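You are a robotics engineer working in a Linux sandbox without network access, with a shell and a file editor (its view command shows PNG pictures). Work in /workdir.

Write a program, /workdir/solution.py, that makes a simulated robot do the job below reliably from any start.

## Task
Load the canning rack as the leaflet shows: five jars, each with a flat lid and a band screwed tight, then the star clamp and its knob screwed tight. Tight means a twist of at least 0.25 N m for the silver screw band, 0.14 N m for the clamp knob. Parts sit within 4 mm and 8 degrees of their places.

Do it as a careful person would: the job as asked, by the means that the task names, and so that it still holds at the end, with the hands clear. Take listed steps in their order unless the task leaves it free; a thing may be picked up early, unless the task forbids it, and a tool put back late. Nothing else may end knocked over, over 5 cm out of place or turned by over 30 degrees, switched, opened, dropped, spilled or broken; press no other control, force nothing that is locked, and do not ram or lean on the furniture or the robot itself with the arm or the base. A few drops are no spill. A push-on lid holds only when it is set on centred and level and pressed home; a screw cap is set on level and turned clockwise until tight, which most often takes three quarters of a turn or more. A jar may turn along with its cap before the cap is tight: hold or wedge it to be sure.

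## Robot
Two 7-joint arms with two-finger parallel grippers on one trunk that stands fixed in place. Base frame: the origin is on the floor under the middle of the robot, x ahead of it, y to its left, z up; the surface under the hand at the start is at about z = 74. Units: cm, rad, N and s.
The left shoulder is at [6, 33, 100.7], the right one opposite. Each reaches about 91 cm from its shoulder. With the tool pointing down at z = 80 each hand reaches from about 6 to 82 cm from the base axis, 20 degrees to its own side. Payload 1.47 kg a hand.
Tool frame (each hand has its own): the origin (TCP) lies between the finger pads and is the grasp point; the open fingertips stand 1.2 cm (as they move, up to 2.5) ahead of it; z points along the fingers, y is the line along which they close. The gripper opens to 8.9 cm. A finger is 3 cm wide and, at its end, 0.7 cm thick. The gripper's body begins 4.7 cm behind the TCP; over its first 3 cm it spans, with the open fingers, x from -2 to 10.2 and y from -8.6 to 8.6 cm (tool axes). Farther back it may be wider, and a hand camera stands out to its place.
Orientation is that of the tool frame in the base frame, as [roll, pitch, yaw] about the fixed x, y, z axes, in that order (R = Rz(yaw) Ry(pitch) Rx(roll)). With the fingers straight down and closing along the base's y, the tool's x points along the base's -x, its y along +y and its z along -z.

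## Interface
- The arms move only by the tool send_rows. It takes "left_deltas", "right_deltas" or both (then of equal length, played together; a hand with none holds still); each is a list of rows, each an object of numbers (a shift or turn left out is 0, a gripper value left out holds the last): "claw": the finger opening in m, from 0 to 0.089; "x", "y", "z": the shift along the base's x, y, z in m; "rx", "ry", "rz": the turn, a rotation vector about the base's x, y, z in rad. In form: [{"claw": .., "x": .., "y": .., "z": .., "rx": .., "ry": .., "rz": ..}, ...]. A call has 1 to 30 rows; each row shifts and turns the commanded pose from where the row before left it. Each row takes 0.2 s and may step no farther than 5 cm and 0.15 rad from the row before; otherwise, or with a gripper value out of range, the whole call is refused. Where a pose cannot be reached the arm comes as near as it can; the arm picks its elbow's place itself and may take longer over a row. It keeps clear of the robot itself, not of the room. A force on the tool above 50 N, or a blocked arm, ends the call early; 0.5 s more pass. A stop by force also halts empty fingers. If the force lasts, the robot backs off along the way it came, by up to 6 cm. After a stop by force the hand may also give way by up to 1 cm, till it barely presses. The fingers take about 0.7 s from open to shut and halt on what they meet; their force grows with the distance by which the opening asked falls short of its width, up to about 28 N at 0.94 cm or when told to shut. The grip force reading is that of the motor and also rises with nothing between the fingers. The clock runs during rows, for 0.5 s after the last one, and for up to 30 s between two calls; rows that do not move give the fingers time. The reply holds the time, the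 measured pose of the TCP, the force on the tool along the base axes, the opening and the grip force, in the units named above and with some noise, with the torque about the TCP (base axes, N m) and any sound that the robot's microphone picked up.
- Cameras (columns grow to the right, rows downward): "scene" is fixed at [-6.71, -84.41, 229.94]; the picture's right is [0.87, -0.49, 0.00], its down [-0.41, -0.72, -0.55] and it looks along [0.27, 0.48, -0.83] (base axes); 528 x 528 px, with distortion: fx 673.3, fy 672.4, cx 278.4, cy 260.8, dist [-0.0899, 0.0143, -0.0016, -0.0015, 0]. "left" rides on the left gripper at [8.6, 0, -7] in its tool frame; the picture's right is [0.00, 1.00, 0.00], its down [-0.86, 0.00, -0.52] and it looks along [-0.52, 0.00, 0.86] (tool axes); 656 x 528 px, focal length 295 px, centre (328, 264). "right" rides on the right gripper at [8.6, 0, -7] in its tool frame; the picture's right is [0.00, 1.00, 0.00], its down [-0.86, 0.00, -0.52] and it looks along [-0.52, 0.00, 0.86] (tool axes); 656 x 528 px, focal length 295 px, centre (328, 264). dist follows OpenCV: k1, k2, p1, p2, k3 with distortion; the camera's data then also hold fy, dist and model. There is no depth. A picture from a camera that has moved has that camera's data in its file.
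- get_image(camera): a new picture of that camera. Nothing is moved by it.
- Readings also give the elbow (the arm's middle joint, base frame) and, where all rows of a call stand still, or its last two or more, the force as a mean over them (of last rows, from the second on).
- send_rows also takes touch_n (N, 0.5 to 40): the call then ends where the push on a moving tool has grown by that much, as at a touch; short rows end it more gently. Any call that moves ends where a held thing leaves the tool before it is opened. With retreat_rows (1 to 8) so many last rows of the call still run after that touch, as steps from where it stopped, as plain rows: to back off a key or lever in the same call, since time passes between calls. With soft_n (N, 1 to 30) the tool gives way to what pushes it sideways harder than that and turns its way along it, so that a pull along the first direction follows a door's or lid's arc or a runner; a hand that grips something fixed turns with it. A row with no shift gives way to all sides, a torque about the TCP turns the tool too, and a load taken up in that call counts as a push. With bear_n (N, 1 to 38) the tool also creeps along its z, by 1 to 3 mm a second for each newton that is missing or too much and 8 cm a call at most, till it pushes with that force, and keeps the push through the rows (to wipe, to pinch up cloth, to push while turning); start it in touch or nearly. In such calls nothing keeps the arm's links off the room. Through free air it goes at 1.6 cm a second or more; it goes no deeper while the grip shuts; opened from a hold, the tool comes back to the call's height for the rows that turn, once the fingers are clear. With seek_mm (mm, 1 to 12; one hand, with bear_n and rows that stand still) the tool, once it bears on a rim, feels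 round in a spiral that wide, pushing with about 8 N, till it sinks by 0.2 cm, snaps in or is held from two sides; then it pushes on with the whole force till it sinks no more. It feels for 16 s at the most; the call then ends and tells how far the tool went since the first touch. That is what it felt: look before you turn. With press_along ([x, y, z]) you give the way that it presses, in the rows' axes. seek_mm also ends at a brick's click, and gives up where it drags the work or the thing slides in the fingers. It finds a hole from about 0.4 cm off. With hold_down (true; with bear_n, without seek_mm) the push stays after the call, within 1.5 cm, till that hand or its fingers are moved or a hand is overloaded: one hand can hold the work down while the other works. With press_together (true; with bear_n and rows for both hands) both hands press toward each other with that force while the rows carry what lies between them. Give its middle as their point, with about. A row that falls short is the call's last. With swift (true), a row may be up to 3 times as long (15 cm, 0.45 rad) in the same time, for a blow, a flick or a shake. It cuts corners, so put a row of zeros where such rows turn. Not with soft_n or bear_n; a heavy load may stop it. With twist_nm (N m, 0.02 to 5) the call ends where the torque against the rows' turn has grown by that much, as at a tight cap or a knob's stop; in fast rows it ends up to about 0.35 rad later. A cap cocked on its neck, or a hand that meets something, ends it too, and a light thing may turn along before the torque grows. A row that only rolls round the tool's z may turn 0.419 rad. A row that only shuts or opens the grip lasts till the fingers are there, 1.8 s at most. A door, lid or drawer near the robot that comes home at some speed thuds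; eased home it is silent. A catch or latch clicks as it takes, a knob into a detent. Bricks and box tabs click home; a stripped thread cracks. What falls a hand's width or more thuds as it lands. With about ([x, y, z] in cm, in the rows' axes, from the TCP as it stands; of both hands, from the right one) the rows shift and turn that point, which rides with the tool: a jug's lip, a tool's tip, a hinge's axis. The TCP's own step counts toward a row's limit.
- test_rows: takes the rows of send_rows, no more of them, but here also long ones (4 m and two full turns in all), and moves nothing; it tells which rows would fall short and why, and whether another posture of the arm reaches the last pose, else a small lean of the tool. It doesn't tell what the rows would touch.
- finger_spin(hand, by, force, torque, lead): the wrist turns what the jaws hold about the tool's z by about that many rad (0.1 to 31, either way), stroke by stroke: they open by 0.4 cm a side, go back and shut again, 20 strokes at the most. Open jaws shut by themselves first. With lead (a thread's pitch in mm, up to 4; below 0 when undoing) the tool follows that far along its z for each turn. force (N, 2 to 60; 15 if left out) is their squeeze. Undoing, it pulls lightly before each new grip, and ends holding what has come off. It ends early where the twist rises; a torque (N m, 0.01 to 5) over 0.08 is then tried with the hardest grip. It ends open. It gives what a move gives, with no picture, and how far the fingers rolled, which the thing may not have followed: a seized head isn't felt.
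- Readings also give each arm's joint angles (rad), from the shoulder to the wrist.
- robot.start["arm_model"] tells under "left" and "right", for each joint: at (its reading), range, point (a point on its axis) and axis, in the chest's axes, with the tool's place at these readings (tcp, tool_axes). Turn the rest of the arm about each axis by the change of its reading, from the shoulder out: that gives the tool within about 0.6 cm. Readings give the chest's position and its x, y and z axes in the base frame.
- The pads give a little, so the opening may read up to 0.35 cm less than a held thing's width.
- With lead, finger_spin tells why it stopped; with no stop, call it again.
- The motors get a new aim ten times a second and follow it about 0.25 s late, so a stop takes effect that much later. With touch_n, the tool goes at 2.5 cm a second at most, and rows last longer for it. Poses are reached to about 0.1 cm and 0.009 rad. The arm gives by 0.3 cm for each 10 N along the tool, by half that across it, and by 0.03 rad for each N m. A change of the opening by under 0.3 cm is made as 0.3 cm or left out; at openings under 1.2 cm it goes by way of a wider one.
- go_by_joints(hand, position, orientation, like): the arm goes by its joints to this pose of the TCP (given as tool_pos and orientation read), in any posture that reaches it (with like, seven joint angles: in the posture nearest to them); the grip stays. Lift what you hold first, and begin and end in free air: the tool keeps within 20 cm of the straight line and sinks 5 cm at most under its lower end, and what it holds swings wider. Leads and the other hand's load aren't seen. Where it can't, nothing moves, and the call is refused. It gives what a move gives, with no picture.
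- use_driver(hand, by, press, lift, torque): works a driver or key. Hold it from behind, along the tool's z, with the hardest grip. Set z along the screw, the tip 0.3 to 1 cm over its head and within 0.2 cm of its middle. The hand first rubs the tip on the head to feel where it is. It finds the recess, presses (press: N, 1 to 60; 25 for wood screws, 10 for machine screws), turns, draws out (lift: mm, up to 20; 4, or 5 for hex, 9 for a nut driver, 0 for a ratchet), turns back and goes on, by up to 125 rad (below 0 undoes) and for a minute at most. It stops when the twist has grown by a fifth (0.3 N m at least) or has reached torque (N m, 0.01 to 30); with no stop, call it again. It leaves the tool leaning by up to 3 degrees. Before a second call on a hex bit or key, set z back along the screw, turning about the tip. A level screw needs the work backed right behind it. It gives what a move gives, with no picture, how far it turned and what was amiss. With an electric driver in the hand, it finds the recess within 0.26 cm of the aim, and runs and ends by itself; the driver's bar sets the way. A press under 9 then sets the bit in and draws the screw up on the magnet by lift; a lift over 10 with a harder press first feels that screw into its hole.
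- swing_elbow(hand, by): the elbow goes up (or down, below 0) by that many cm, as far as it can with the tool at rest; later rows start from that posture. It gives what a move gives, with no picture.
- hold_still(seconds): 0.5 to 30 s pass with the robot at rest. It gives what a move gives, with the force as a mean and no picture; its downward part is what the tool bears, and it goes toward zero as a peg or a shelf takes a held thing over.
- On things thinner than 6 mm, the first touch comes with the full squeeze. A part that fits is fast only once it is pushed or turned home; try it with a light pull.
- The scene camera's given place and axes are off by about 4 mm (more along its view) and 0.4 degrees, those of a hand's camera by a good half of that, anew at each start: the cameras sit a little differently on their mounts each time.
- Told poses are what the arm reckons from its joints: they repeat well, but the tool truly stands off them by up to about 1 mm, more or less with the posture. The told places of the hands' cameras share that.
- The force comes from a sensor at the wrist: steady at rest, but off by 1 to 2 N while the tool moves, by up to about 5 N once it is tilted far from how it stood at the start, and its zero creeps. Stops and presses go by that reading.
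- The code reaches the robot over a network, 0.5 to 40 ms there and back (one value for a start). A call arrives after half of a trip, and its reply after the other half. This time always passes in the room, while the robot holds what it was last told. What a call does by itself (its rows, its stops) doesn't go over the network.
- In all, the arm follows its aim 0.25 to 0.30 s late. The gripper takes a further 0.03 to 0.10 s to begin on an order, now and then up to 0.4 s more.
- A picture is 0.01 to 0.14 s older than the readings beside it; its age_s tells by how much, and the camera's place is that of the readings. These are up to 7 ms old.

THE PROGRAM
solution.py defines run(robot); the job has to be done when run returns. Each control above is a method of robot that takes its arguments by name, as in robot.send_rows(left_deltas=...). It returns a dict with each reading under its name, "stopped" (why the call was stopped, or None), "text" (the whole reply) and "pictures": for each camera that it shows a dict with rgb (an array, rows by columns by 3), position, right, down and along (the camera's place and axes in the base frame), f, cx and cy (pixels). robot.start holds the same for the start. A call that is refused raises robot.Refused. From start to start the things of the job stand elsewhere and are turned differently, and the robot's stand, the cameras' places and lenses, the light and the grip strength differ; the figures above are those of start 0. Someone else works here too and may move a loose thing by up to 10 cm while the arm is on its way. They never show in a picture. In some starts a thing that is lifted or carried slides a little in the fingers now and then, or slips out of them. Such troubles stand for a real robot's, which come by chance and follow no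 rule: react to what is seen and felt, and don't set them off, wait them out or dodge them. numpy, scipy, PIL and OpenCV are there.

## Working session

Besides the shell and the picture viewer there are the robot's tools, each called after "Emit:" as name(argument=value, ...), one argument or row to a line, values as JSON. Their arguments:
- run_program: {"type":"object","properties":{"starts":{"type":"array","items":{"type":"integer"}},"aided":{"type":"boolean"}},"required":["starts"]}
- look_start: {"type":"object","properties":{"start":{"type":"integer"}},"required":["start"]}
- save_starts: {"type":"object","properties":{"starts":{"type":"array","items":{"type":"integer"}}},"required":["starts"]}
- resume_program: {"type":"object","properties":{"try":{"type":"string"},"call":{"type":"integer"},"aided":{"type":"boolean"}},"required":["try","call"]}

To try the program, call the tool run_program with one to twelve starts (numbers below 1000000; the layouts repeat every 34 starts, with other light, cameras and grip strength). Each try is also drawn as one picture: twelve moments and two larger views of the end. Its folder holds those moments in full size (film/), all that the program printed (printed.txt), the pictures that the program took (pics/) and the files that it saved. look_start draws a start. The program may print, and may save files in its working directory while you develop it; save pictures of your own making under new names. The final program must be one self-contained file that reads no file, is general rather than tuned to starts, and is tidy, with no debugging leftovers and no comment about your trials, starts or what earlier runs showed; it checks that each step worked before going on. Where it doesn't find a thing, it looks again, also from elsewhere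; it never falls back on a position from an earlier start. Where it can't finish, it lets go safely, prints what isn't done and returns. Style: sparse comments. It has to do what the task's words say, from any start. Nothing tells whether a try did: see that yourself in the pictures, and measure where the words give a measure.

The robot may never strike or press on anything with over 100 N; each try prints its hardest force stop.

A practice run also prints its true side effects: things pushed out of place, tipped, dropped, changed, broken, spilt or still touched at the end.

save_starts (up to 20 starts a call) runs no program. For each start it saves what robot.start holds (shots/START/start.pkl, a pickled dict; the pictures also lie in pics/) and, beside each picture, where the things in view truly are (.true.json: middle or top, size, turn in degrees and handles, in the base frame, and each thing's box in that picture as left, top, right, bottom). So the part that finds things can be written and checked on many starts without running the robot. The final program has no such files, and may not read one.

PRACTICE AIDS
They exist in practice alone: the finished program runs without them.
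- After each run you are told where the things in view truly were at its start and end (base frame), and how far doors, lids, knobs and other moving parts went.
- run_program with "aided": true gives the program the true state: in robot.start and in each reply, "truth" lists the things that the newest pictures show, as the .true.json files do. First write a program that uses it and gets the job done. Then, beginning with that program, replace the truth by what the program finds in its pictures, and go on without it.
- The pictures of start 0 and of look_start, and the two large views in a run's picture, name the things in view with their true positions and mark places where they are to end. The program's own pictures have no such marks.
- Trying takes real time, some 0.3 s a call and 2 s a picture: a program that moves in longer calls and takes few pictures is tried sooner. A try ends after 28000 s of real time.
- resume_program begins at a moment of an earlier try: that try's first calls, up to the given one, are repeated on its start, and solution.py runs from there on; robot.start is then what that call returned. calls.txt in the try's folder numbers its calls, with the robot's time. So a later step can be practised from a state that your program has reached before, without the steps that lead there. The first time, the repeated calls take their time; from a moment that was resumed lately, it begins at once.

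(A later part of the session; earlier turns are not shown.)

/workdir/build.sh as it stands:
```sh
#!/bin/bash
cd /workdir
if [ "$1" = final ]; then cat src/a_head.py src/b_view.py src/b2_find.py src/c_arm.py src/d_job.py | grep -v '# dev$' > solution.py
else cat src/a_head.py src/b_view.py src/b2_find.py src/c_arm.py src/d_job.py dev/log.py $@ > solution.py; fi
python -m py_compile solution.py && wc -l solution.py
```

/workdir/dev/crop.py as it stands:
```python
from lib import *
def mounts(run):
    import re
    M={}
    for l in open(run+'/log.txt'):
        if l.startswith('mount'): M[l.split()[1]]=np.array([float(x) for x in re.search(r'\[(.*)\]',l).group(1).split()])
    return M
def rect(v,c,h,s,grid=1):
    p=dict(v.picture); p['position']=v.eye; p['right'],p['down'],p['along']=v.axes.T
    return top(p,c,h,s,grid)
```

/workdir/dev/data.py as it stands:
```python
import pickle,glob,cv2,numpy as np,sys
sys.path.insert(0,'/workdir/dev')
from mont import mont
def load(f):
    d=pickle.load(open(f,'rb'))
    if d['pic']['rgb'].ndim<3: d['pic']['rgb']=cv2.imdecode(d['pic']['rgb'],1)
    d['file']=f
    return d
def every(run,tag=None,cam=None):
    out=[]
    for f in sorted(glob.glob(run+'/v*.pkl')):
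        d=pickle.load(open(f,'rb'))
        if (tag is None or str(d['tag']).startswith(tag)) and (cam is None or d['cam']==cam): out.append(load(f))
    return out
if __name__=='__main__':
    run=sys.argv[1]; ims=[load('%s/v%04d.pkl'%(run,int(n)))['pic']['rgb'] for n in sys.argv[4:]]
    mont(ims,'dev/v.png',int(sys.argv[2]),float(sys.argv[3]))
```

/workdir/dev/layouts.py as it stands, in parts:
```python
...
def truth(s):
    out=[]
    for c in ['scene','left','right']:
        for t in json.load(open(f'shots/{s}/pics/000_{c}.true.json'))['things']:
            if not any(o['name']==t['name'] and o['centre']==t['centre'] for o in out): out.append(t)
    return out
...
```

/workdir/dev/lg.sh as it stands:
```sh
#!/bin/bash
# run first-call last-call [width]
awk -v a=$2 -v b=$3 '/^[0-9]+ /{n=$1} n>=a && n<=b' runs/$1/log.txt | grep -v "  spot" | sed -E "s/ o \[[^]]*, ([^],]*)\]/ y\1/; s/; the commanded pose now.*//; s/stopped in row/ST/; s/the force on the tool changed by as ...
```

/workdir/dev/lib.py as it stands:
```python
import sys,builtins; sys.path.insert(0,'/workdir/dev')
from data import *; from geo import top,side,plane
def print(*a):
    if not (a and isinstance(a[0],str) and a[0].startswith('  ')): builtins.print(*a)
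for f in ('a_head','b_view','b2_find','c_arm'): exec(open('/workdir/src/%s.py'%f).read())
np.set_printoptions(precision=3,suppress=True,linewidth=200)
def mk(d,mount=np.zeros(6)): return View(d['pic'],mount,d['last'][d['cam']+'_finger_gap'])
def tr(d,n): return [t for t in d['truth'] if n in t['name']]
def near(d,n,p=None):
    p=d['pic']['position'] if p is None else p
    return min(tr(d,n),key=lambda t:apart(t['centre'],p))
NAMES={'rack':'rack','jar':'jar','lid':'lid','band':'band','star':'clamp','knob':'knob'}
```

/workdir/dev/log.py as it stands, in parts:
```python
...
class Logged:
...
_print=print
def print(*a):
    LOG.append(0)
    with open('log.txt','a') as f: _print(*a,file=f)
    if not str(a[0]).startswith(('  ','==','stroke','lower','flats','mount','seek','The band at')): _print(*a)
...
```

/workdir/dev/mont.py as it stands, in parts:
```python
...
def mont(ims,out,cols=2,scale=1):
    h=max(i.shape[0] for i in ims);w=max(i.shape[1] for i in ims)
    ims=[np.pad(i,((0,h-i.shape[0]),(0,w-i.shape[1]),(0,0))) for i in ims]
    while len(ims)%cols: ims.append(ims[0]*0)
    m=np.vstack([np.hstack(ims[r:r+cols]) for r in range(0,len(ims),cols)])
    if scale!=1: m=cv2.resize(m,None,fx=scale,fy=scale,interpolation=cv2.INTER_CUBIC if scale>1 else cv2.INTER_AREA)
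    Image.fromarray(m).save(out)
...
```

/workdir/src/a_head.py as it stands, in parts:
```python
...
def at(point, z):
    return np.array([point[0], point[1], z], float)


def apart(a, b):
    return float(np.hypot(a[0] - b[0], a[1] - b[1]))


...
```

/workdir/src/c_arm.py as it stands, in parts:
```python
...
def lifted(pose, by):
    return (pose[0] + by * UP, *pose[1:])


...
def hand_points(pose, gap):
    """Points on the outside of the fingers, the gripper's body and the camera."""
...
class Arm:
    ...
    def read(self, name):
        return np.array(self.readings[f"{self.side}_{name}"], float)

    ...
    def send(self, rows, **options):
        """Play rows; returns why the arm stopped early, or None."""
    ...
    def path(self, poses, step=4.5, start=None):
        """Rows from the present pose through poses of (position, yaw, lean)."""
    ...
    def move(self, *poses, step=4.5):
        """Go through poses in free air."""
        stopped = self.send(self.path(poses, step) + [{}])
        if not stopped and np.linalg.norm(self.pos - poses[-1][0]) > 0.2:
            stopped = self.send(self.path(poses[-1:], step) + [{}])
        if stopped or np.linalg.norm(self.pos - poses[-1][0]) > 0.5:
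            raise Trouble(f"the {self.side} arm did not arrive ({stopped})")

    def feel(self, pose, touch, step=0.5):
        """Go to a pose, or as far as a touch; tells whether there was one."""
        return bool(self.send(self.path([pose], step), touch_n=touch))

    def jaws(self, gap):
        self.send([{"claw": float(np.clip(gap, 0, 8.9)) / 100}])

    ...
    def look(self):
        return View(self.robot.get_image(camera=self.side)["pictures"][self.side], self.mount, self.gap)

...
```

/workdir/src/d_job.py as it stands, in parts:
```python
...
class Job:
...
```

```bash
cd /workdir && cat dev/layouts.py dev/geo.py dev/mont.py; python - <<'E'
import sys; sys.path.insert(0,'dev')
from layouts import *
for t in truth(3): print(t)
E
```

```text
import json,pickle,numpy as np,cv2
from PIL import Image
def truth(s):
    out=[]
    for c in ['scene','left','right']:
        for t in json.load(open(f'shots/{s}/pics/000_{c}.true.json'))['things']:
            if not any(o['name']==t['name'] and o['centre']==t['centre'] for o in out): out.append(t)
    return out
if __name__=='__main__':
  names={}
  for s in range(34):
    T=truth(s); d=pickle.load(open(f'shots/{s}/start.pkl','rb'))
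    print(s, 'cam',d['pictures']['scene']['position'],d['pictures']['scene']['f'], d['left_tool_pos'], d['right_tool_pos'])
    for n in sorted(set(t['name'] for t in T)):
        names.setdefault(n,[]).extend([t for t in T if t['name']==n])
  for n,l in names.items():
    c=np.array([t['centre'] for t in l]); print(n,len(l),c.min(0),c.max(0),set(tuple(t['size']) for t in l), set(k for t in l for k in t))
  for k in range(3):
    ims=[pickle.load(open(f'shots/{s}/start.pkl','rb'))['pictures']['scene']['rgb'] for s in range(12*k,min(34,12*k+12))]
    ims=[cv2.resize(i,(440,440),interpolation=cv2.INTER_AREA) for i in ims]
    while len(ims)<12: ims.append(ims[0]*0)
    Image.fromarray(np.vstack([np.hstack(ims[4*r:4*r+4]) for r in range(3)])).save(f'dev/scenes{k}.png')
import pickle,numpy as np,cv2,sys
from PIL import Image
sys.path.insert(0,'dev')
from mont import mont
def L(f): return pickle.load(open(f,'rb'))['pic']
def proj(p,P):
    P=np.asarray(P,float)-p['position']
    c=P@p['along'];a=P@p['right']/c;b=P@p['down']/c
    if 'dist' in p:
        k1,k2,p1,p2,k3=p['dist'];r=a*a+b*b;g=1+k1*r+k2*r*r
        a,b=a*g+2*p1*a*b+p2*(r+2*a*a),b*g+p1*(r+2*b*b)+2*p2*a*b
    return np.stack([a*p['f']+p['cx'],b*p.get('fy',p['f'])+p['cy']],-1)
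def plane(p,o,u,v,hw,hh,s,grid=1):
    a=(np.arange(int(2*hw*s))+.5)/s-hw; b=hh-(np.arange(int(2*hh*s))+.5)/s
    P=np.array(o,float)+a[None,:,None]*np.array(u,float)+b[:,None,None]*np.array(v,float)
    q=proj(p,P).astype('f4')
    im=cv2.remap(p['rgb'],q[...,0],q[...,1],cv2.INTER_CUBIC)
    if grid:
        ov=im.copy()
        for k in np.arange(-30,30,grid):
            c=(0,255,0) if k else (255,255,0)
            cv2.line(ov,(int((k+hw)*s),0),(int((k+hw)*s),9999),c,1); cv2.line(ov,(0,int((hh-k)*s)),(9999,int((hh-k)*s)),c,1)
        im=cv2.addWeighted(im,.7,ov,.3,0)
    return im
def top(p,o,h,s,grid=1): return plane(p,o,[0,-1,0],[1,0,0],h,h,s,grid)
def side(p,o,hw,hh,s,grid=1): return plane(p,o,[0,-1,0],[0,0,1],hw,hh,s,grid)
import sys,pickle,numpy as np,cv2
from PIL import Image
def load(f):
    if f.endswith('.pkl'): return pickle.load(open(f,'rb'))['pic']['rgb']
    return np.array(Image.open(f).convert('RGB'))
def mont(ims,out,cols=2,scale=1):
    h=max(i.shape[0] for i in ims);w=max(i.shape[1] for i in ims)
    ims=[np.pad(i,((0,h-i.shape[0]),(0,w-i.shape[1]),(0,0))) for i in ims]
    while len(ims)%cols: ims.append(ims[0]*0)
    m=np.vstack([np.hstack(ims[r:r+cols]) for r in range(0,len(ims),cols)])
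    if scale!=1: m=cv2.resize(m,None,fx=scale,fy=scale,interpolation=cv2.INTER_CUBIC if scale>1 else cv2.INTER_AREA)
    Image.fromarray(m).save(out)
if __name__=='__main__':
    mont([load(f) for f in sys.argv[4:]],sys.argv[1],int(sys.argv[2]),float(sys.argv[3]))
{'name': 'round canning rack', 'centre': [65.5, 10.0, 79.6], 'size': [22.0, 22.0, 11.2], 'yaw': -90.0, 'tilt': 0, 'foot_top_z': [74.0, 85.2], 'box': [246, 199, 339, 280]}
{'name': 'open strawberry jam jar', 'centre': [48.3, 9.3, 77.6], 'size': [5.8, 5.8, 7.2], 'yaw': -148.0, 'tilt': 0, 'foot_top_z': [74.0, 81.2], 'box': [347, 240, 375, 276]}
{'name': 'flat gold lid', 'centre': [72.9, -9.9, 76.0], 'size': [4.8, 4.8, 0.5], 'yaw': -89.0, 'tilt': 0, 'foot_top_z': [75.8, 76.3], 'box': [290, 164, 309, 178]}
{'name': 'open strawberry jam jar', 'centre': [52.2, 38.5, 77.6], 'size': [5.8, 5.8, 7.2], 'yaw': 148.0, 'tilt': 0, 'foot_top_z': [74.0, 81.2], 'box': [277, 340, 307, 377]}
{'name': 'flat gold lid', 'centre': [73.0, -18.1, 76.0], 'size': [4.8, 4.8, 0.5], 'yaw': -89.0, 'tilt': 0, 'foot_top_z': [75.8, 76.3], 'box': [303, 145, 320, 158]}
{'name': 'open strawberry jam jar', 'centre': [53.2, 54.9, 77.6], 'size': [5.8, 5.8, 7.2], 'yaw': -162.0, 'tilt': 0, 'foot_top_z': [74.0, 81.2], 'box': [234, 412, 266, 448]}
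{'name': 'flat gold lid', 'centre': [73.1, -26.3, 76.0], 'size': [4.8, 4.8, 0.5], 'yaw': -89.0, 'tilt': 0, 'foot_top_z': [75.8, 76.3], 'box': [314, 126, 332, 138]}
{'name': 'open strawberry jam jar', 'centre': [50.9, 27.1, 77.6], 'size': [5.8, 5.8, 7.2], 'yaw': -112.0, 'tilt': 0, 'foot_top_z': [74.0, 81.2], 'box': [306, 298, 335, 334]}
{'name': 'flat gold lid', 'centre': [65.1, -14.1, 76.0], 'size': [4.8, 4.8, 0.5], 'yaw': -89.0, 'tilt': 0, 'foot_top_z': [75.8, 76.3], 'box': [323, 163, 342, 178]}
{'name': 'open strawberry jam jar', 'centre': [60.9, 42.3, 77.6], 'size': [5.8, 5.8, 7.2], 'yaw': -90.0, 'tilt': 0, 'foot_top_z': [74.0, 81.2], 'box': [230, 338, 260, 375]}
{'name': 'flat gold lid', 'centre': [65.2, -22.3, 76.0], 'size': [4.8, 4.8, 0.5], 'yaw': -89.0, 'tilt': 0, 'foot_top_z': [75.8, 76.3], 'box': [335, 144, 353, 157]}
{'name': 'blue star clamp', 'centre': [76.5, 43.6, 77.0], 'size': [13.4, 12.7, 1.6], 'yaw': -31.0, 'tilt': 0, 'foot_top_z': [76.2, 77.8], 'box': [149, 304, 212, 362]}
{'name': 'silver screw band', 'centre': [48.1, -7.8, 74.7], 'size': [5.6, 5.4, 1.5], 'yaw': -8.0, 'tilt': 0, 'foot_top_z': [74.0, 75.5], 'box': [373, 203, 384, 221]}
{'name': 'silver screw band', 'centre': [54.9, -31.1, 74.7], 'size': [5.6, 5.4, 1.5], 'yaw': 86.0, 'tilt': 0, 'foot_top_z': [74.0, 75.5]}
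{'name': 'silver screw band', 'centre': [54.8, -16.9, 74.7], 'size': [5.6, 5.4, 1.5], 'yaw': -98.0, 'tilt': 0, 'foot_top_z': [74.0, 75.5], 'box': [362, 171, 383, 189]}
{'name': 'silver screw band', 'centre': [83.1, 1.3, 74.7], 'size': [5.6, 5.4, 1.5], 'yaw': -31.0, 'tilt': 0, 'foot_top_z': [74.0, 75.5], 'box': [234, 181, 256, 201]}
```

```bash
cd /workdir && grep -E "PIC" runs/024_start73/log.txt | sed -n 19,30p; grep -E "PIC" runs/024_start82/log.txt | awk '$1>169' | head -8; dev/lg.sh 024_start78 215 262 130 | grep -v loose | head -70
```

```text
44 PIC left rack
47 PIC left inspect jar
49 PIC left hover jar
52 PIC left gripped jar
61 PIC left survey
63 PIC left survey
65 PIC left survey
67 PIC left survey
70 PIC right survey
72 PIC right survey
75 PIC left survey
77 PIC left survey
176 PIC left survey
178 PIC left survey
180 PIC left survey
182 PIC left survey
185 PIC right survey
187 PIC right survey
190 PIC left survey
192 PIC left survey
215 l t335 n1 p [76.12,25.87,77.63] y-1.51 F [0.0,0.1,-0.1] Tz 0.01 g 6.17 0.1 
216 l t337 n8 p [76.07,25.77,89.98] y-1.51 F [-0.1,0.1,0.1] Tz -0.01 g 6.17 0.1 
217 r t338 n1 p [34.93,-49.91,103.02] y-0.531 F [0.5,-0.5,0.1] Tz -0.01 g 4.0 0.1 
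218 r t339 n2 p [34.94,-49.91,103.02] y-0.531 F [0.4,-0.5,0.0] Tz -0.01 g 4.0 0.0 
== load_lid 1
219 l t340 n1 p [76.07,25.78,89.97] y-1.51 F [-0.2,0.1,0.1] Tz 0.0 g 6.17 0.0 
220 l t344 n16 p [68.22,25.05,90.09] y0.099 F [-0.6,0.0,0.9] Tz 0.0 g 6.17 0.0 
221 PIC left inspect lid
 measure lid [75.87 25.74 75.8 ] [-0.07 -0.08] yaw 0.000 sup 0.60 scale -0.040
 measure lid [76.04 25.88 74. ] [-0.06 0.06] yaw 0.000 sup 1.00 scale 0.028
222 l t346 n7 p [75.86,25.87,78.32] y0.101 F [-0.6,-0.2,1.1] Tz 0.02 g 6.17 0.0 
223 PIC left hover lid
 measure lid [76.05 25.87 74. ] [ 0.01 -0.02] yaw 0.000 sup 1.00 scale 0.034
224 l t348 n4 {'touch_n': 4.0} p [75.92,25.79,76.75] y0.096 F [-0.7,-0.2,1.0] Tz 0.01 g 6.17 0.1 
225 l t349 n1 p [75.93,25.8,76.74] y0.096 F [-0.7,-0.3,1.0] Tz 0.02 g 4.77 27.5 
 held lid [-0.68 -0.1 2.35] tilt 1 yaw -48.0 [76.1,25.9,74.3]
226 PIC left gripped lid
 inhand lid [-0.02 0.02] sup 0.65 g 0.04 offset [-0.84 -0.09 2.61] twist -0.096
227 l t350 n4 p [75.91,25.87,78.8] y0.094 F [-0.6,-0.2,0.7] Tz 0.01 g 4.77 27.8 
 held lid [-0.76 -0.11 2.38] tilt 1 yaw -48.0 [76.0,26.0,76.3]
228 l t354 n14 p [47.86,27.88,78.5] y-0.114 F [-0.6,-0.2,1.0] Tz 0.02 g 4.77 27.9 
 held lid [-0.7 -0.04 2.3 ] tilt 1 yaw -60.0 [48.0,27.9,76.1]
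229 PIC left above lid
 inhand lid [-0.02 0.06] sup 0.51 g 0.04 offset [-0.84 -0.09 2.61] twist -0.096
230 l t358 n16 {'touch_n': 4.0} p [47.94,27.84,76.68] y-0.126 F [-0.5,-0.3,1.3] Tz 0.03 g 4.77 27.5 ST 16 (left hand): touch
 held lid [-0.66 -0.07 2.29] tilt 1 yaw -60.0 [48.1,27.9,74.3]
lower lid [ 0.05 -0.08 -0.06] [-0.5 -0.3 1.3]
231 l t359 n1 p [47.94,27.84,76.68] y-0.126 F [-0.5,-0.2,0.9] Tz 0.02 g 5.83 0.0 
232 l t360 n2 p [47.93,27.87,77.14] y-0.122 F [-0.7,-0.2,0.9] Tz 0.03 g 5.83 0.0 
233 l t361 n1 p [47.94,27.86,77.13] y-0.122 F [-0.7,-0.2,0.9] Tz 0.03 g 6.23 0.2 
234 l t363 n8 p [43.27,28.6,90.07] y-0.12 F [0.0,0.1,0.0] Tz 0.01 g 6.23 0.0 
235 PIC left inspect lid
 measure lid [48.33 27.74 75.8 ] [ 0.03 -0.23] yaw -0.222 sup 0.54 scale -0.068
 measure lid [48.07 27.88 74. ] [ 0.07 -0.12] yaw -0.222 sup 1.00 scale 0.029
236 l t365 n7 p [48.07,27.81,77.92] y-0.121 F [0.0,0.0,-0.1] Tz 0.01 g 6.23 0.2 
237 PIC left hover lid
 measure lid [48.13 27.9 74. ] [0.06 0.02] yaw -0.222 sup 1.00 scale 0.025
238 l t367 n4 {'touch_n': 4.0} p [48.08,27.92,76.45] y-0.121 F [0.0,0.1,0.0] Tz 0.01 g 6.23 0.2 
239 l t368 n1 p [48.2,27.69,76.78] y-0.117 F [0.1,-2.1,7.8] Tz 0.01 g 0.0 21.9 
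Trouble: the lid was not gripped
240 l t369 n1 p [48.2,27.71,76.78] y-0.117 F [0.0,-1.8,7.9] Tz 0.01 g 0.0 22.3 
241 l t371 n1 p [48.18,27.72,76.8] y-0.117 F [0.0,0.1,0.0] Tz 0.0 g 4.0 0.1 
242 l t373 n8 p [48.03,27.92,89.6] y-0.117 F [-0.1,0.2,0.0] Tz 0.01 g 4.0 0.2 
243 l t374 n2 p [48.19,27.74,89.96] y-0.117 F [-0.2,0.1,-0.1] Tz -0.01 g 4.0 0.0 
244 r t375 n1 p [34.93,-49.91,103.02] y-0.531 F [0.5,-0.3,0.1] Tz -0.01 g 4.0 0.0 
245 r t376 n2 p [34.93,-49.91,103.02] y-0.531 F [0.4,-0.2,0.1] Tz 0.0 g 4.0 0.1 
== load_lid 1
246 l t377 n1 p [48.2,27.74,89.95] y-0.117 F [0.0,0.1,-0.1] Tz -0.01 g 6.2 0.1 
247 l t378 n5 p [43.4,28.45,89.97] y-0.117 F [0.1,0.1,0.0] Tz 0.0 g 6.2 0.2 
248 PIC left inspect lid
 measure lid [48.24 26.93 75.8 ] [-0.13 -0.92] yaw -0.222 sup 0.54 scale -0.076
 measure lid [48.04 26.95 74. ] [-0.03 -0.93] yaw -0.222 sup 1.00 scale 0.029
249 l t381 n7 p [48.04,26.97,77.95] y-0.124 F [-0.1,0.1,0.1] Tz 0.0 g 6.2 0.0 
250 PIC left hover lid
 measure lid [48.09 26.98 74. ] [0.05 0.04] yaw -0.222 sup 1.00 scale 0.025
251 l t382 n4 {'touch_n': 4.0} p [48.06,26.85,76.42] y-0.124 F [0.0,0.0,0.0] Tz 0.01 g 6.2 0.0 
252 l t384 n1 p [48.04,26.87,76.46] y-0.124 F [-0.5,-0.2,2.6] Tz 0.01 g 4.84 28.1 
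 held lid [ 0.05 -0.03 2.26] tilt 0 yaw -64.0 [48.1,26.9,74.2]
253 PIC left gripped lid
 inhand lid [ 0.09 -0.01] sup 0.68 g 0.02 offset [-0.02 -0.07 2.46] twist -0.098
254 l t385 n4 p [47.99,26.91,78.38] y-0.124 F [-0.4,-0.1,-0.3] Tz 0.0 g 4.84 28.3 
 held lid [ 0.11 -0. 2.28] tilt 0 yaw -64.0 [48.1,26.9,76.1]
255 l t387 n9 p [53.49,10.95,94.06] y-0.433 F [-0.1,0.1,0.0] Tz 0.01 g 4.84 27.7 
 held lid [-0.01 -0.05 2.26] tilt 0 yaw -81.0 [53.5,11.0,91.8]
256 PIC left aim lid
 measure rack [55.5 10.01 74. ] [0.01 0.01] yaw 0.003 sup 0.63 scale -0.010
 inhand lid [0.17 0.04] sup 0.58 g 0.03 offset [-0.02 -0.07 2.46] twist -0.098
257 l t389 n5 p [57.84,17.11,85.25] y-0.397 F [-0.2,0.1,-0.1] Tz 0.0 g 4.84 27.7 
 held lid [ 0.03 -0.11 2.25] tilt 0 yaw -79.0 [57.9,17.2,83.0]
258 PIC left above lid
```

```bash
cd /workdir && python - <<'E'
import sys; sys.path.insert(0,'dev')
from data import *
ims=[load(f)['pic']['rgb'] for f in ['runs/024_start73/v0067.pkl','runs/024_start78/v0211.pkl','runs/024_start82/v0180.pkl','runs/024_start82/v0182.pkl']]
mont(ims,'dev/v.png',2,1)
for f in ['runs/024_start73/v0067.pkl','runs/024_start82/v0180.pkl']:
    for t in load(f)['truth']:
        if t['tilt']>3: print(t)
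E
```

```text
{'name': 'open strawberry jam jar', 'centre': [30.2, 21.9, 76.9], 'size': [5.8, 5.8, 7.2], 'yaw': -56.0, 'tilt': 90, 'foot_top_z': [73.5, 80.2]}
{'name': 'flat gold lid', 'centre': [51.6, 17.2, 76.4], 'size': [4.8, 4.8, 0.5], 'yaw': -116.0, 'tilt': 107, 'foot_top_z': [73.9, 78.8]}
```

View /workdir/dev/v.png

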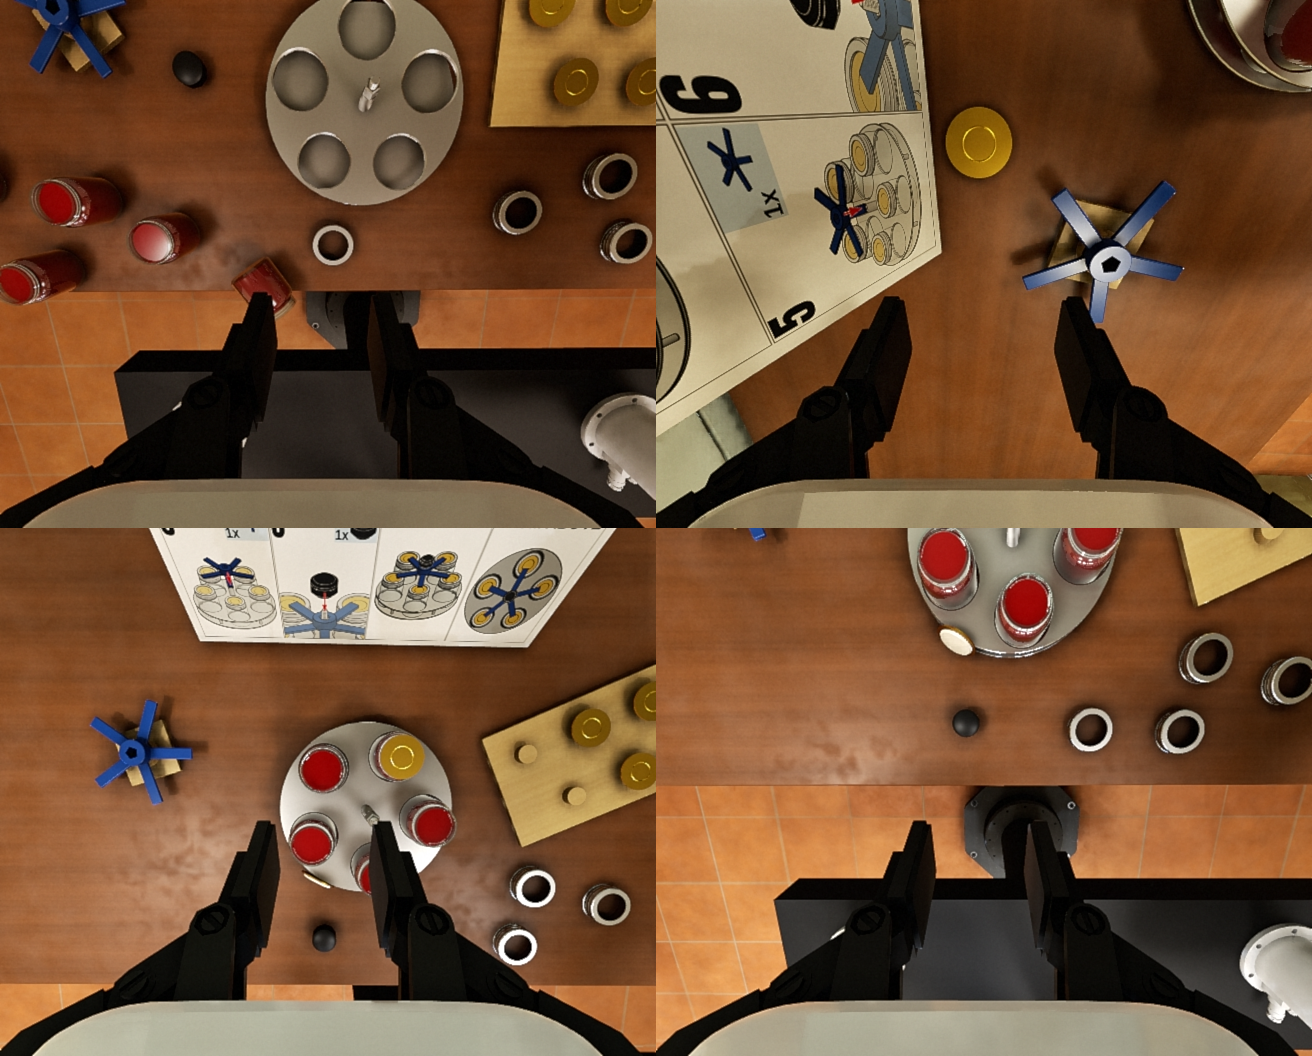

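```bash
cd /workdir && cat dev/e7.py | head -12; cat > dev/e8.py <<'E'
def run(robot):
    robot=Logged(robot); J=Job(robot); arm=J.arms[0]
    def show(tag):
        t=min([t for t in robot.truth if 'jar' in t['name']],key=lambda t:apart(t['centre'],arm.pos))
        _print(tag,arm.pos,arm.gap,np.round(np.subtract(t['centre'],arm.pos),2),t['tilt'],arm.force)
    show('start')
    p=arm.pose
    for k in range(14):
        st=arm.send(arm.path([(p[0]+[12*(1-k%2),0,0],p[1],p[2])])+[{}])
        show(str(k)+' '+str(st)[:50])
        if st: break
    arm.send([{}]*3); show('end')
    arm.look()
E
./build.sh dev/e8.py; sed -n 50,56p runs/024_start73/calls.txt | cut -c1-150
```

```text
def _exp(self):
    for arm in self.arms: self.park(arm)
    self.survey()
    self.stands = [part.pos.copy() for part in self.loose + [self.rack]]
    self.furniture = [part.pos.copy() for part in self.loose if part.kind in (LID, STAR)]
    self.calibrate(self.arms[0])
    self.measure_rack(self.view_rack(self.arms[0]))
    STAR.seat=81.6
    self.load_star(5)
    self.stacks[5][0].pos=at(self.rack.pos,81.6)
    arm, lean = self.fetch(KNOB, 5)
    goal, yaw = self.aim(arm, 5, lean)
1114 solution.py
50 87.5 s send_rows
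51 88.9 s send_rows
52 89.0 s get_image
53 90.3 s send_rows
54 91.6 s send_rows
55 92.3 s send_rows
56 93.5 s send_rows
```

Emit:
resume_program(
  try="024_start73",
  call=53,
  aided=true,
)

```text
start 73: the program ran to its end; ended at 98 s after 7 calls; force stops 1, the hardest at 56 N; side effects: cr jar0 is still touched; picture: runs/025_start73/film.png
truly, at the start (base frame, cm): round canning rack middle [52.1, 9.5, 79.6], turned -91.0 degrees; open strawberry jam jar middle [35.8, 24.9, 77.6], turned -81.0 degrees; flat gold lid middle [62.3, -10.3, 76.0], turned -90.0 degrees; open strawberry jam jar middle [41.7, 43.2, 77.6], turned -157.0 degrees; flat gold lid middle [62.3, -18.5, 76.0], turned -90.0 degrees; open strawberry jam jar middle [32.4, 50.1, 77.6], turned 79.0 degrees; flat gold lid middle [62.3, -26.7, 76.0], turned -90.0 degrees; open strawberry jam jar middle [37.3, 33.6, 77.6], turned -93.0 degrees; flat gold lid middle [54.5, -14.4, 76.0], turned -90.0 degrees; open strawberry jam jar middle [44.0, 57.8, 77.6], turned -88.0 degrees; flat gold lid middle [54.5, -22.6, 76.0], turned -90.0 degrees; blue star clamp middle [61.4, 42.0, 77.0], turned -22.0 degrees; silver screw band middle [35.8, 13.0, 74.7], turned 166.0 degrees; silver screw band middle [35.8, -26.0, 74.7], turned -10.0 degrees; silver screw band middle [44.3, -21.9, 74.7], turned -155.0 degrees; silver screw band middle [39.9, -10.9, 74.7], turned -106.0 degrees
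truly, at the end (base frame, cm): round canning rack middle [52.1, 9.5, 79.6], turned -91.0 degrees; open strawberry jam jar middle [36.9, 26.2, 77.6], turned -64.0 degrees; flat gold lid middle [62.3, -10.3, 76.0], turned -90.0 degrees; open strawberry jam jar middle [41.7, 43.2, 77.6], turned -157.0 degrees; flat gold lid middle [62.3, -18.5, 76.0], turned -90.0 degrees; open strawberry jam jar middle [32.4, 50.1, 77.6], turned 79.0 degrees; open strawberry jam jar middle [37.3, 33.6, 77.6], turned -93.0 degrees; open strawberry jam jar middle [44.0, 57.8, 77.6], turned -88.0 degrees; flat gold lid middle [54.5, -22.6, 76.0], turned -90.0 degrees; blue star clamp middle [61.4, 42.0, 77.0], turned -22.0 degrees; silver screw band middle [35.8, 13.0, 74.7], turned 166.0 degrees; silver screw band middle [35.8, -26.0, 74.7], turned -10.0 degrees; silver screw band middle [44.3, -21.9, 74.7], turned -155.0 degrees; silver screw band middle [39.9, -10.9, 74.7], turned -106.0 degrees; silver screw band middle [42.0, -41.1, 74.7], turned 165.0 degrees; clamp knob middle [56.3, 29.3, 75.1], turned 49.0 degrees
start [35.77 24.92 81.64] 5.71 [ 0.03 -0.02 -2.04] 0 [ 0.  -0.1 -2.3]
0 None [47.95 24.86 81.93] 5.14 [-0.95  1.24 -4.33] 0 [-2.3  0.3  6.3]
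1 None [36.29 24.93 82.14] 4.93 [-0.89  1.27 -4.54] 0 [ 5.4  0.  10.9]
2 None [47.41 24.82 82.15] 4.87 [-1.01  1.28 -4.55] 1 [-12.9  -0.6  34.8]
3 None [37.1  24.92 82.22] 4.87 [-0.8   1.28 -4.62] 1 [12.   1.9 31.1]
4 stopped in row 2 (left hand): the force on the too [37.88 24.88 82.32] 4.76 [-0.98  1.32 -4.62] 1 [-1.3 -1.   3.8]
end [37.83 24.93 82.32] 4.76 [-0.93  1.27 -4.72] 1 [-1.2 -1.   4.2]
```

```bash
cd /workdir && python - <<'E'
import sys; sys.path.insert(0,'dev')
from lib import *
from crop import *
d=load('runs/024_start82/v0180.pkl')
print([(t['name'].split()[-1],t['centre']) for t in d['truth']])
M=mounts('runs/024_start82')
ims=[]
for n in (162,164,167):
    try:
        d=load('runs/024_start82/v%04d.pkl'%n); ims.append(d['pic']['rgb']); print(n,d['tag'])
    except Exception as e: print(n,'none')
mont(ims,'dev/v.png',3,0.8)
E
```

```text
[('rack', [61.2, 10.9, 79.6]), ('jar', [66.5, 16.4, 78.3]), ('lid', [68.0, 7.7, 81.8]), ('jar', [57.8, 17.7, 78.3]), ('lid', [71.7, -17.6, 76.0]), ('jar', [53.9, 9.8, 78.3]), ('lid', [75.0, -25.1, 76.0]), ('jar', [68.0, 7.7, 78.3]), ('lid', [51.6, 17.2, 76.4]), ('jar', [60.1, 3.7, 78.3]), ('lid', [66.2, -24.5, 76.0]), ('clamp', [68.7, 40.3, 77.0]), ('band', [41.2, -11.1, 74.7]), ('band', [41.5, 0.4, 74.7]), ('band', [40.3, -35.7, 74.7]), ('band', [49.9, -12.9, 74.7])]
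162 inspect lid
164 hover lid
167 gripped lid
```

View /workdir/dev/v.png

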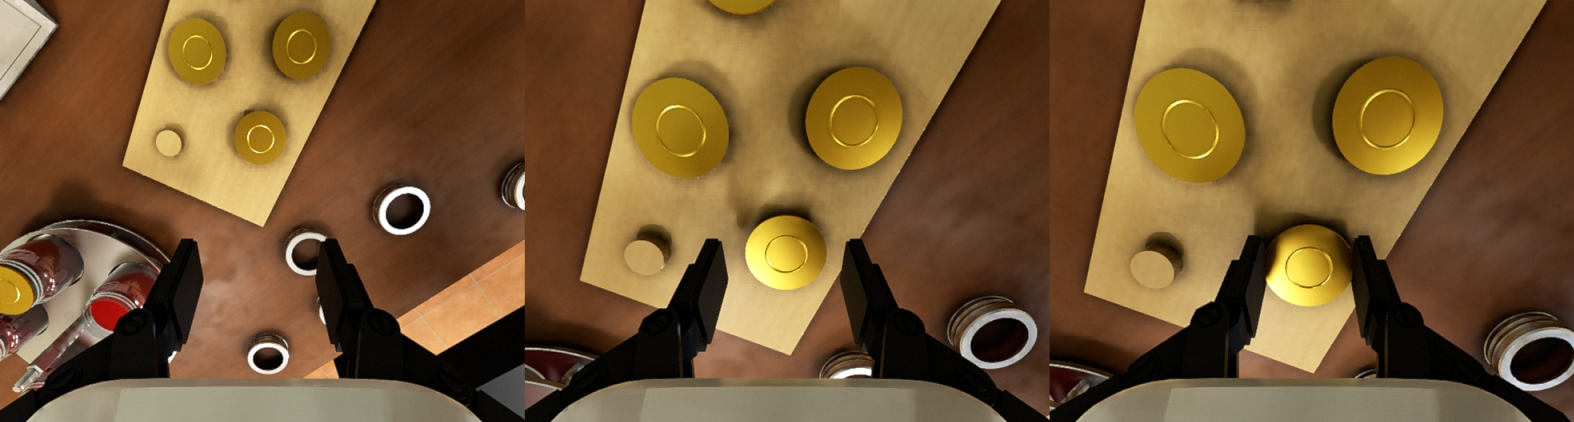

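```bash
cd /workdir && cat > dev/e8.py <<'E'
def run(robot):
    robot=Logged(robot); J=Job(robot); arm=J.arms[0]
    def show(tag):
        t=min([t for t in robot.truth if 'lid' in t['name']],key=lambda t:apart(t['centre'],arm.pos))
        _print(tag,arm.pos,arm.gap,arm.read('finger_force'),np.round(np.subtract(t['centre'],arm.pos),2),t['tilt'],t['centre'][2],arm.force)
    show('start'); _print(arm.lean)
    p=arm.pose
    arm.feel(lifted(p,-2.5),3.0,0.15); show('board'); _print('tips',hand_points(arm.pose,arm.gap)[:,2].min())
    arm.move(lifted(p,-0.9))
    for g in (4.7,4.4,4.25):
        arm.jaws(g); show('claw %.2f'%g); arm.jaws(5.6)
    arm.jaws(4.3); arm.look()
    arm.move(lifted(p,1.0),step=1.0)
    q=(at((52,-5),p[0][2]+1.0),p[1],p[2])
    st=arm.send(arm.path([q,lifted(q,-1.0)])+[{}]); show('out '+str(st)[:30])
    for k in range(8):
        if st: break
        st=arm.send(arm.path([(arm.pos+[8*(1-2*(k%2)),-3*(1-2*(k%2)),0],p[1],p[2])])+[{}])
        show(str(k)+' '+str(st)[:50])
    arm.send([{}]*3); show('end')
    arm.look()
E
./build.sh dev/e8.py
```

```text
1122 solution.py
```

Emit:
resume_program(
  try="024_start82",
  call=165,
  aided=true,
)

```text
start 82: the program ran to its end; ended at 284 s after 23 calls; force stops 0; side effects: cr lid3 is still touched; picture: runs/026_start82/film.png
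truly, at the start (base frame, cm): round canning rack middle [61.2, 10.9, 79.6], turned 100.0 degrees; open strawberry jam jar middle [42.0, 33.8, 77.6], turned -136.0 degrees; flat gold lid middle [68.4, -10.1, 76.0], turned -66.0 degrees; open strawberry jam jar middle [37.9, 44.6, 77.6], turned -111.0 degrees; flat gold lid middle [71.7, -17.6, 76.0], turned -66.0 degrees; open strawberry jam jar middle [43.2, 58.7, 77.6], turned 165.0 degrees; flat gold lid middle [75.0, -25.1, 76.0], turned -66.0 degrees; open strawberry jam jar middle [50.9, 33.1, 77.6], turned -90.0 degrees; flat gold lid middle [62.9, -17.0, 76.0], turned -66.0 degrees; open strawberry jam jar middle [48.0, 45.6, 77.6], turned -94.0 degrees; flat gold lid middle [66.2, -24.5, 76.0], turned -66.0 degrees; blue star clamp middle [68.7, 40.3, 77.0], turned -36.0 degrees; silver screw band middle [41.2, -11.1, 74.7], turned 84.0 degrees; silver screw band middle [41.5, 0.4, 74.7], turned 72.0 degrees; silver screw band middle [40.3, -35.7, 74.7], turned -3.0 degrees; silver screw band middle [49.9, -12.9, 74.7], turned 109.0 degrees
truly, at the end (base frame, cm): round canning rack middle [61.2, 10.9, 79.6], turned 100.0 degrees; open strawberry jam jar middle [66.5, 16.4, 78.3], turned -84.0 degrees; flat gold lid middle [68.0, 7.7, 81.8], turned -58.0 degrees; open strawberry jam jar middle [57.8, 17.7, 78.3], turned -131.0 degrees; flat gold lid middle [71.8, -17.6, 76.0], turned -67.0 degrees; open strawberry jam jar middle [53.9, 9.8, 78.3], turned 76.0 degrees; flat gold lid middle [75.1, -25.2, 76.0], turned -67.0 degrees; open strawberry jam jar middle [68.0, 7.7, 78.3], turned -113.0 degrees; flat gold lid middle [52.0, -5.0, 76.2], turned -69.0 degrees; open strawberry jam jar middle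 [60.1, 3.7, 78.3], turned -145.0 degrees; flat gold lid middle [66.3, -24.5, 76.0], turned -67.0 degrees; blue star clamp middle [68.7, 40.3, 77.0], turned -36.0 degrees; silver screw band middle [41.2, -11.1, 74.7], turned 84.0 degrees; silver screw band middle [41.5, 0.4, 74.7], turned 72.0 degrees; silver screw band middle [40.3, -35.7, 74.7], turned -3.0 degrees; silver screw band middle [49.9, -12.9, 74.7], turned 109.0 degrees
start [ 62.92 -16.88  78.06] 6.26 0.0 [-0.02 -0.12 -2.06] 0 76.0 [ 0.  -0.5  0.1]
0.246
board [ 62.88 -16.85  77.16] 6.26 0.5 [ 0.02 -0.15 -1.16] 0 76.0 [-0.3 -0.4  1. ]
tips 74.8281202140205
claw 4.70 [ 62.93 -17.04  77.42] 4.76 1.4 [-0.03 -0.06 -1.42] 0 76.0 [-0.3 -1.2  3.4]
claw 4.40 [ 62.95 -16.89  77.44] 4.76 17.9 [ 0.05 -0.11 -1.44] 0 76.0 [-0.3 -0.3  5.2]
claw 4.25 [ 62.97 -16.89  77.46] 4.76 18.5 [ 0.03 -0.01 -1.46] 0 76.0 [ 0.1 -0.7  0.6]
out None [51.98 -4.89 78.02] 4.76 15.8 [ 0.02 -0.11 -1.42] 0 76.6 [ 0.1 -0.4  0.4]
0 None [60.   -7.9  78.06] 4.76 16.4 [ 0.   -0.1  -1.46] 1 76.6 [ 0.2 -0.4  0.2]
1 None [51.95 -4.97 78.09] 4.76 16.4 [ 0.05 -0.03 -1.39] 0 76.7 [ 0.2 -0.4  0.1]
2 None [60.   -7.99 78.03] 4.76 16.7 [ 0.   -0.11 -1.93] 0 76.1 [ 0.  -0.5  0.5]
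3 None [51.99 -4.95 78.05] 4.76 16.3 [ 0.01 -0.05 -1.95] 0 76.1 [ 0.1 -0.4  0.2]
4 None [60.01 -7.96 77.98] 4.76 16.4 [-0.01 -0.04 -1.88] 0 76.1 [ 0.3 -0.5  0.2]
5 None [51.96 -4.94 78.08] 4.76 16.1 [ 0.04 -0.06 -1.88] 0 76.2 [ 0.2 -0.4  0.3]
6 None [60.   -7.99 78.04] 4.76 16.7 [ 0.   -0.11 -1.94] 0 76.1 [ 0.1 -0.5  0.2]
7 None [52.01 -4.96 78.05] 4.76 16.8 [-0.01 -0.04 -1.85] 0 76.2 [-0.2 -0.5  0.1]
end [52.01 -4.96 78.06] 4.76 16.8 [-0.01 -0.04 -1.86] 0 76.2 [ 0.  -0.3  0.1]
```

```bash
cd /workdir; n=$(grep -n "== load_knob" runs/024_start80/log.txt | head -1 | cut -d: -f1); tail -n +$n runs/024_start80/log.txt | grep -E "^[0-9]+ " | head -1 | cut -d' ' -f1; dev/lg.sh 024_start80 560 606 150 | grep -v "held" | head -80
```

```text
556
560 PIC left hover knob
 measure knob [40.8 17.13 74. ] [ 0.01 -0. ] yaw 0.000 sup 0.49 scale 0.031
561 l t861 n7 {'touch_n': 4.0} p [40.83,17.16,76.84] y-1.423 F [0.3,-0.2,0.7] Tz 0.01 g 4.75 0.0 
562 l t862 n1 p [40.82,17.17,76.84] y-1.423 F [0.0,-0.4,0.6] Tz 0.01 g 3.35 23.6 
563 PIC left gripped knob
 inhand knob [-0.28 -0.02] sup 0.31 g -0.01 offset [0.03 0.04 2.84] twist 1.423
564 l t864 n4 p [40.82,17.12,78.84] y-1.424 F [0.1,-0.2,0.7] Tz 0.01 g 3.35 24.1 
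565 l t867 n13 p [53.89,10.31,93.99] y-0.445 F [0.1,-0.2,0.5] Tz 0.01 g 3.35 23.7 
566 PIC left aim knob
 measure rack [55.91 9.34 74. ] [0.02 0.01] yaw 0.051 sup 0.58 scale 0.037
 inhand knob [-0.11 -0.02] sup 0.35 g -0.00 offset [0.03 0.04 2.84] twist 1.423
567 l t871 n17 p [55.87,9.36,89.43] y1.354 F [0.0,-0.4,0.5] Tz 0.02 g 3.35 23.6 
568 PIC left above knob
 inhand knob [-0.11 -0.1 ] sup 0.24 g -0.01 offset [0.03 0.04 2.84] twist 1.423
569 l t874 n14 {'touch_n': 3.0} p [55.9,9.28,87.86] y1.361 F [1.4,-2.1,-0.9] Tz 0.01 g 3.35 23.5 ST 13 (left hand): touch
lower knob [ 0.04 -0.04 -0.03] [ 1.4 -2.1 -0.9]
570 l t875 n3 p [55.88,9.28,87.86] y1.362 F [2.6,-2.2,1.2] Tz 0.01 g 3.35 23.8 
571 l t882 n29 {'twist_nm': 0.08} p [55.94,9.41,87.74] y-2.235 F [4.9,-0.9,0.3] Tz 0.02 g 3.35 23.7 
stroke [55.94 9.41 87.74] 3.59 [ 4.9 -0.9 0.3] [-0.01 -0.07 0.02] None
572 l t883 n3 p [55.96,9.46,87.74] y-2.241 F [1.3,-2.8,0.6] Tz 0.01 g 3.35 23.8 
573 l t884 n3 p [55.97,9.46,87.75] y-2.241 F [2.1,-2.3,-0.6] Tz 0.02 g 3.35 23.9 
574 l t886 n6 {'touch_n': 3.0} p [55.96,9.46,88.49] y-2.241 F [-0.4,0.1,0.2] Tz 0.01 g 3.35 24.2 
 pull False [55.96 9.46 88.49] [-0.4 0.1 0.2]
575 l t887 n3 p [55.91,9.53,88.51] y-2.241 F [-0.1,0.0,0.5] Tz 0.01 g 3.35 24.0 
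576 l t888 n3 p [55.92,9.54,88.51] y-2.241 F [0.0,-0.2,0.6] Tz 0.01 g 3.35 23.8 
577 l t889 n3 p [55.9,9.62,88.59] y-2.241 F [0.2,0.0,0.5] Tz 0.01 g 3.35 24.0 
578 l t890 n1 p [55.9,9.62,88.59] y-2.241 F [0.2,0.0,0.5] Tz 0.01 g 4.25 0.1 
579 l t897 n30 p [55.87,9.31,87.78] y1.36 F [-0.3,0.1,0.4] Tz 0.01 g 4.25 0.1 
580 l t898 n1 p [55.87,9.35,87.73] y1.358 F [0.0,0.0,0.7] Tz 0.01 g 4.25 0.1 
581 l t899 n1 p [55.69,9.17,87.81] y1.361 F [-4.7,-0.8,2.9] Tz 0.01 g 3.52 24.1 
582 l t900 n3 p [55.67,9.18,87.81] y1.36 F [-1.9,-1.9,2.8] Tz 0.01 g 3.52 23.9 
583 l t908 n29 {'twist_nm': 0.08} p [56.18,9.4,87.92] y-2.234 F [8.3,-2.4,3.7] Tz 0.01 g 3.45 23.8 
stroke [56.18 9.4 87.92] 7.18 [ 8.3 -2.4 3.7] [-0.01 -0.28 0.01] None
584 l t910 n3 p [56.21,9.36,87.94] y-2.234 F [2.2,1.0,0.8] Tz 0.01 g 3.45 23.9 
585 l t911 n3 p [56.21,9.36,87.95] y-2.236 F [2.2,0.0,0.9] Tz 0.01 g 3.45 23.9 
586 l t912 n1 p [56.1,9.27,87.98] y-2.236 F [-0.3,-0.4,1.0] Tz 0.01 g 4.25 0.1 
587 l t918 n30 p [55.88,9.33,87.67] y1.356 F [-2.8,-0.9,1.4] Tz 0.01 g 4.28 1.7 
588 l t919 n1 p [55.92,9.32,87.71] y1.355 F [-2.4,-1.1,1.6] Tz 0.0 g 4.28 1.2 
589 l t920 n1 p [55.67,9.15,87.74] y1.349 F [-5.3,-2.3,2.4] Tz 0.01 g 3.55 23.3 
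590 l t921 n3 p [55.65,9.15,87.73] y1.351 F [-3.9,-1.2,4.8] Tz 0.01 g 3.55 24.1 
591 l t929 n29 {'twist_nm': 0.08} p [56.23,9.36,87.8] y-2.234 F [7.3,-1.8,3.7] Tz 0.02 g 3.52 23.6 
stroke [56.23 9.36 87.8 ] 10.77 [ 7.3 -1.8 3.7] [ 0. -0.24 0.02] None
592 l t930 n3 p [56.27,9.35,87.81] y-2.239 F [2.3,-0.5,2.6] Tz 0.01 g 3.48 24.0 
593 l t931 n3 p [56.33,9.42,87.86] y-2.241 F [0.1,-2.2,1.4] Tz 0.01 g 3.48 23.4 
594 l t932 n1 p [56.33,9.43,87.86] y-2.241 F [0.2,-0.3,0.8] Tz 0.01 g 4.28 0.1 
595 l t938 n30 p [55.96,9.37,87.51] y1.356 F [-0.1,-0.3,1.1] Tz 0.01 g 4.28 0.1 
596 l t939 n1 p [55.93,9.34,87.51] y1.355 F [0.0,-0.4,0.9] Tz 0.01 g 4.28 0.1 
597 l t940 n1 p [55.94,9.34,87.51] y1.355 F [-0.1,-0.8,0.6] Tz 0.0 g 0.65 23.9 
Trouble: the knob is not between the fingers
598 l t941 n1 p [55.94,9.34,87.51] y1.355 F [0.0,-0.8,0.7] Tz 0.02 g 0.65 23.9 
599 l t942 n1 p [55.95,9.34,87.51] y1.355 F [-0.3,-0.4,0.8] Tz 0.01 g 4.0 0.1 
600 l t944 n3 p [55.89,9.31,90.01] y1.355 F [0.0,-0.1,0.9] Tz 0.0 g 4.0 0.0 
601 r t944 n1 p [34.92,-50.09,102.96] y-0.529 F [0.4,-1.2,-0.2] Tz -0.01 g 6.45 0.0 
602 r t945 n2 p [34.92,-50.09,102.96] y-0.529 F [0.5,-1.1,-0.3] Tz 0.0 g 6.45 0.0 
== load_knob 5
603 l t946 n1 p [55.93,9.34,89.98] y1.354 F [-0.1,-0.4,0.7] Tz 0.0 g 4.6 0.1 
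604 l t950 n17 p [50.2,12.02,94.01] y-0.438 F [-0.1,-0.6,0.6] Tz 0.01 g 4.6 0.1 
605 PIC left confirm knob
 measure knob [56.02 8.79 84.71] [ 0.11 -0.55] yaw 0.051 sup 0.24 scale -0.021
606 l t952 n7 p [50.39,9.56,98.01] y-0.047 F [-0.3,-0.3,0.4] Tz 0.01 g 4.6 0.1 
```

```bash
cd /workdir && for r in 69 70 72 73 74 75 76 78 79 80 81 82; do echo -n "$r: "; grep -A3 "PIC .* confirm" runs/024_start$r/log.txt | grep "measure" | awk '{k=$2; for(i=1;i<=NF;i++) if($i=="sup") printf "%s%s ", substr(k,1,1), $(i+1)}'; echo; done; grep -n "not on its jar" runs/024_start74/log.txt
```

```text
69: j0.94 j1.00 j0.99 j0.96 j1.00 l0.62 l0.81 l0.78 l0.67 l0.75 l0.78 b1.00 l0.76 b1.00 l0.86 b0.99 l0.69 b1.00 l0.85 b1.00 s0.91 k0.12 k0.28 k0.14 
70: j0.83 j0.86 j0.93 j0.97 j0.92 
72: j0.83 j0.97 j0.89 j0.76 j0.74 l0.79 l0.82 l0.86 l0.57 l0.81 l0.89 b1.00 l0.85 b1.00 l0.69 b1.00 l0.54 l0.67 b1.00 l0.81 b1.00 s0.99 k0.25 k0.17 k0.19 
73: j0.86 j0.72 j0.89 j0.99 
74: j0.86 j0.96 j0.97 j0.90 j0.79 l0.79 l0.54 l0.71 l0.54 l0.44 l0.54 l0.61 l0.90 
75: j0.79 j0.81 j0.62 j0.79 j0.64 l0.57 
76: j0.93 j0.96 j0.86 j0.92 j0.76 l0.81 l0.83 l0.74 l0.61 l0.82 l0.68 b1.00 l0.82 b1.00 l0.61 b1.00 l0.81 b1.00 l0.74 b1.00 s1.00 k0.22 k0.29 k0.17 
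78: j0.89 j0.89 j0.67 j0.78 j0.78 l0.71 l0.86 l0.83 
79: j0.78 j0.69 j0.82 j0.90 j0.90 
80: j0.78 j0.86 j0.72 j0.61 j0.99 l0.47 l0.75 l0.79 l0.64 l0.78 l0.88 l0.68 b1.00 l0.89 b1.00 l0.68 b1.00 l0.83 b1.00 l0.88 b1.00 s0.93 k0.24 k0.32 k0.43 
81: j0.81 j0.94 j0.88 j0.57 j0.78 
82: j0.89 j0.90 j0.90 j1.00 j0.99 l0.54 l0.53 l0.58 
335:Trouble: the lid is not on its jar
```

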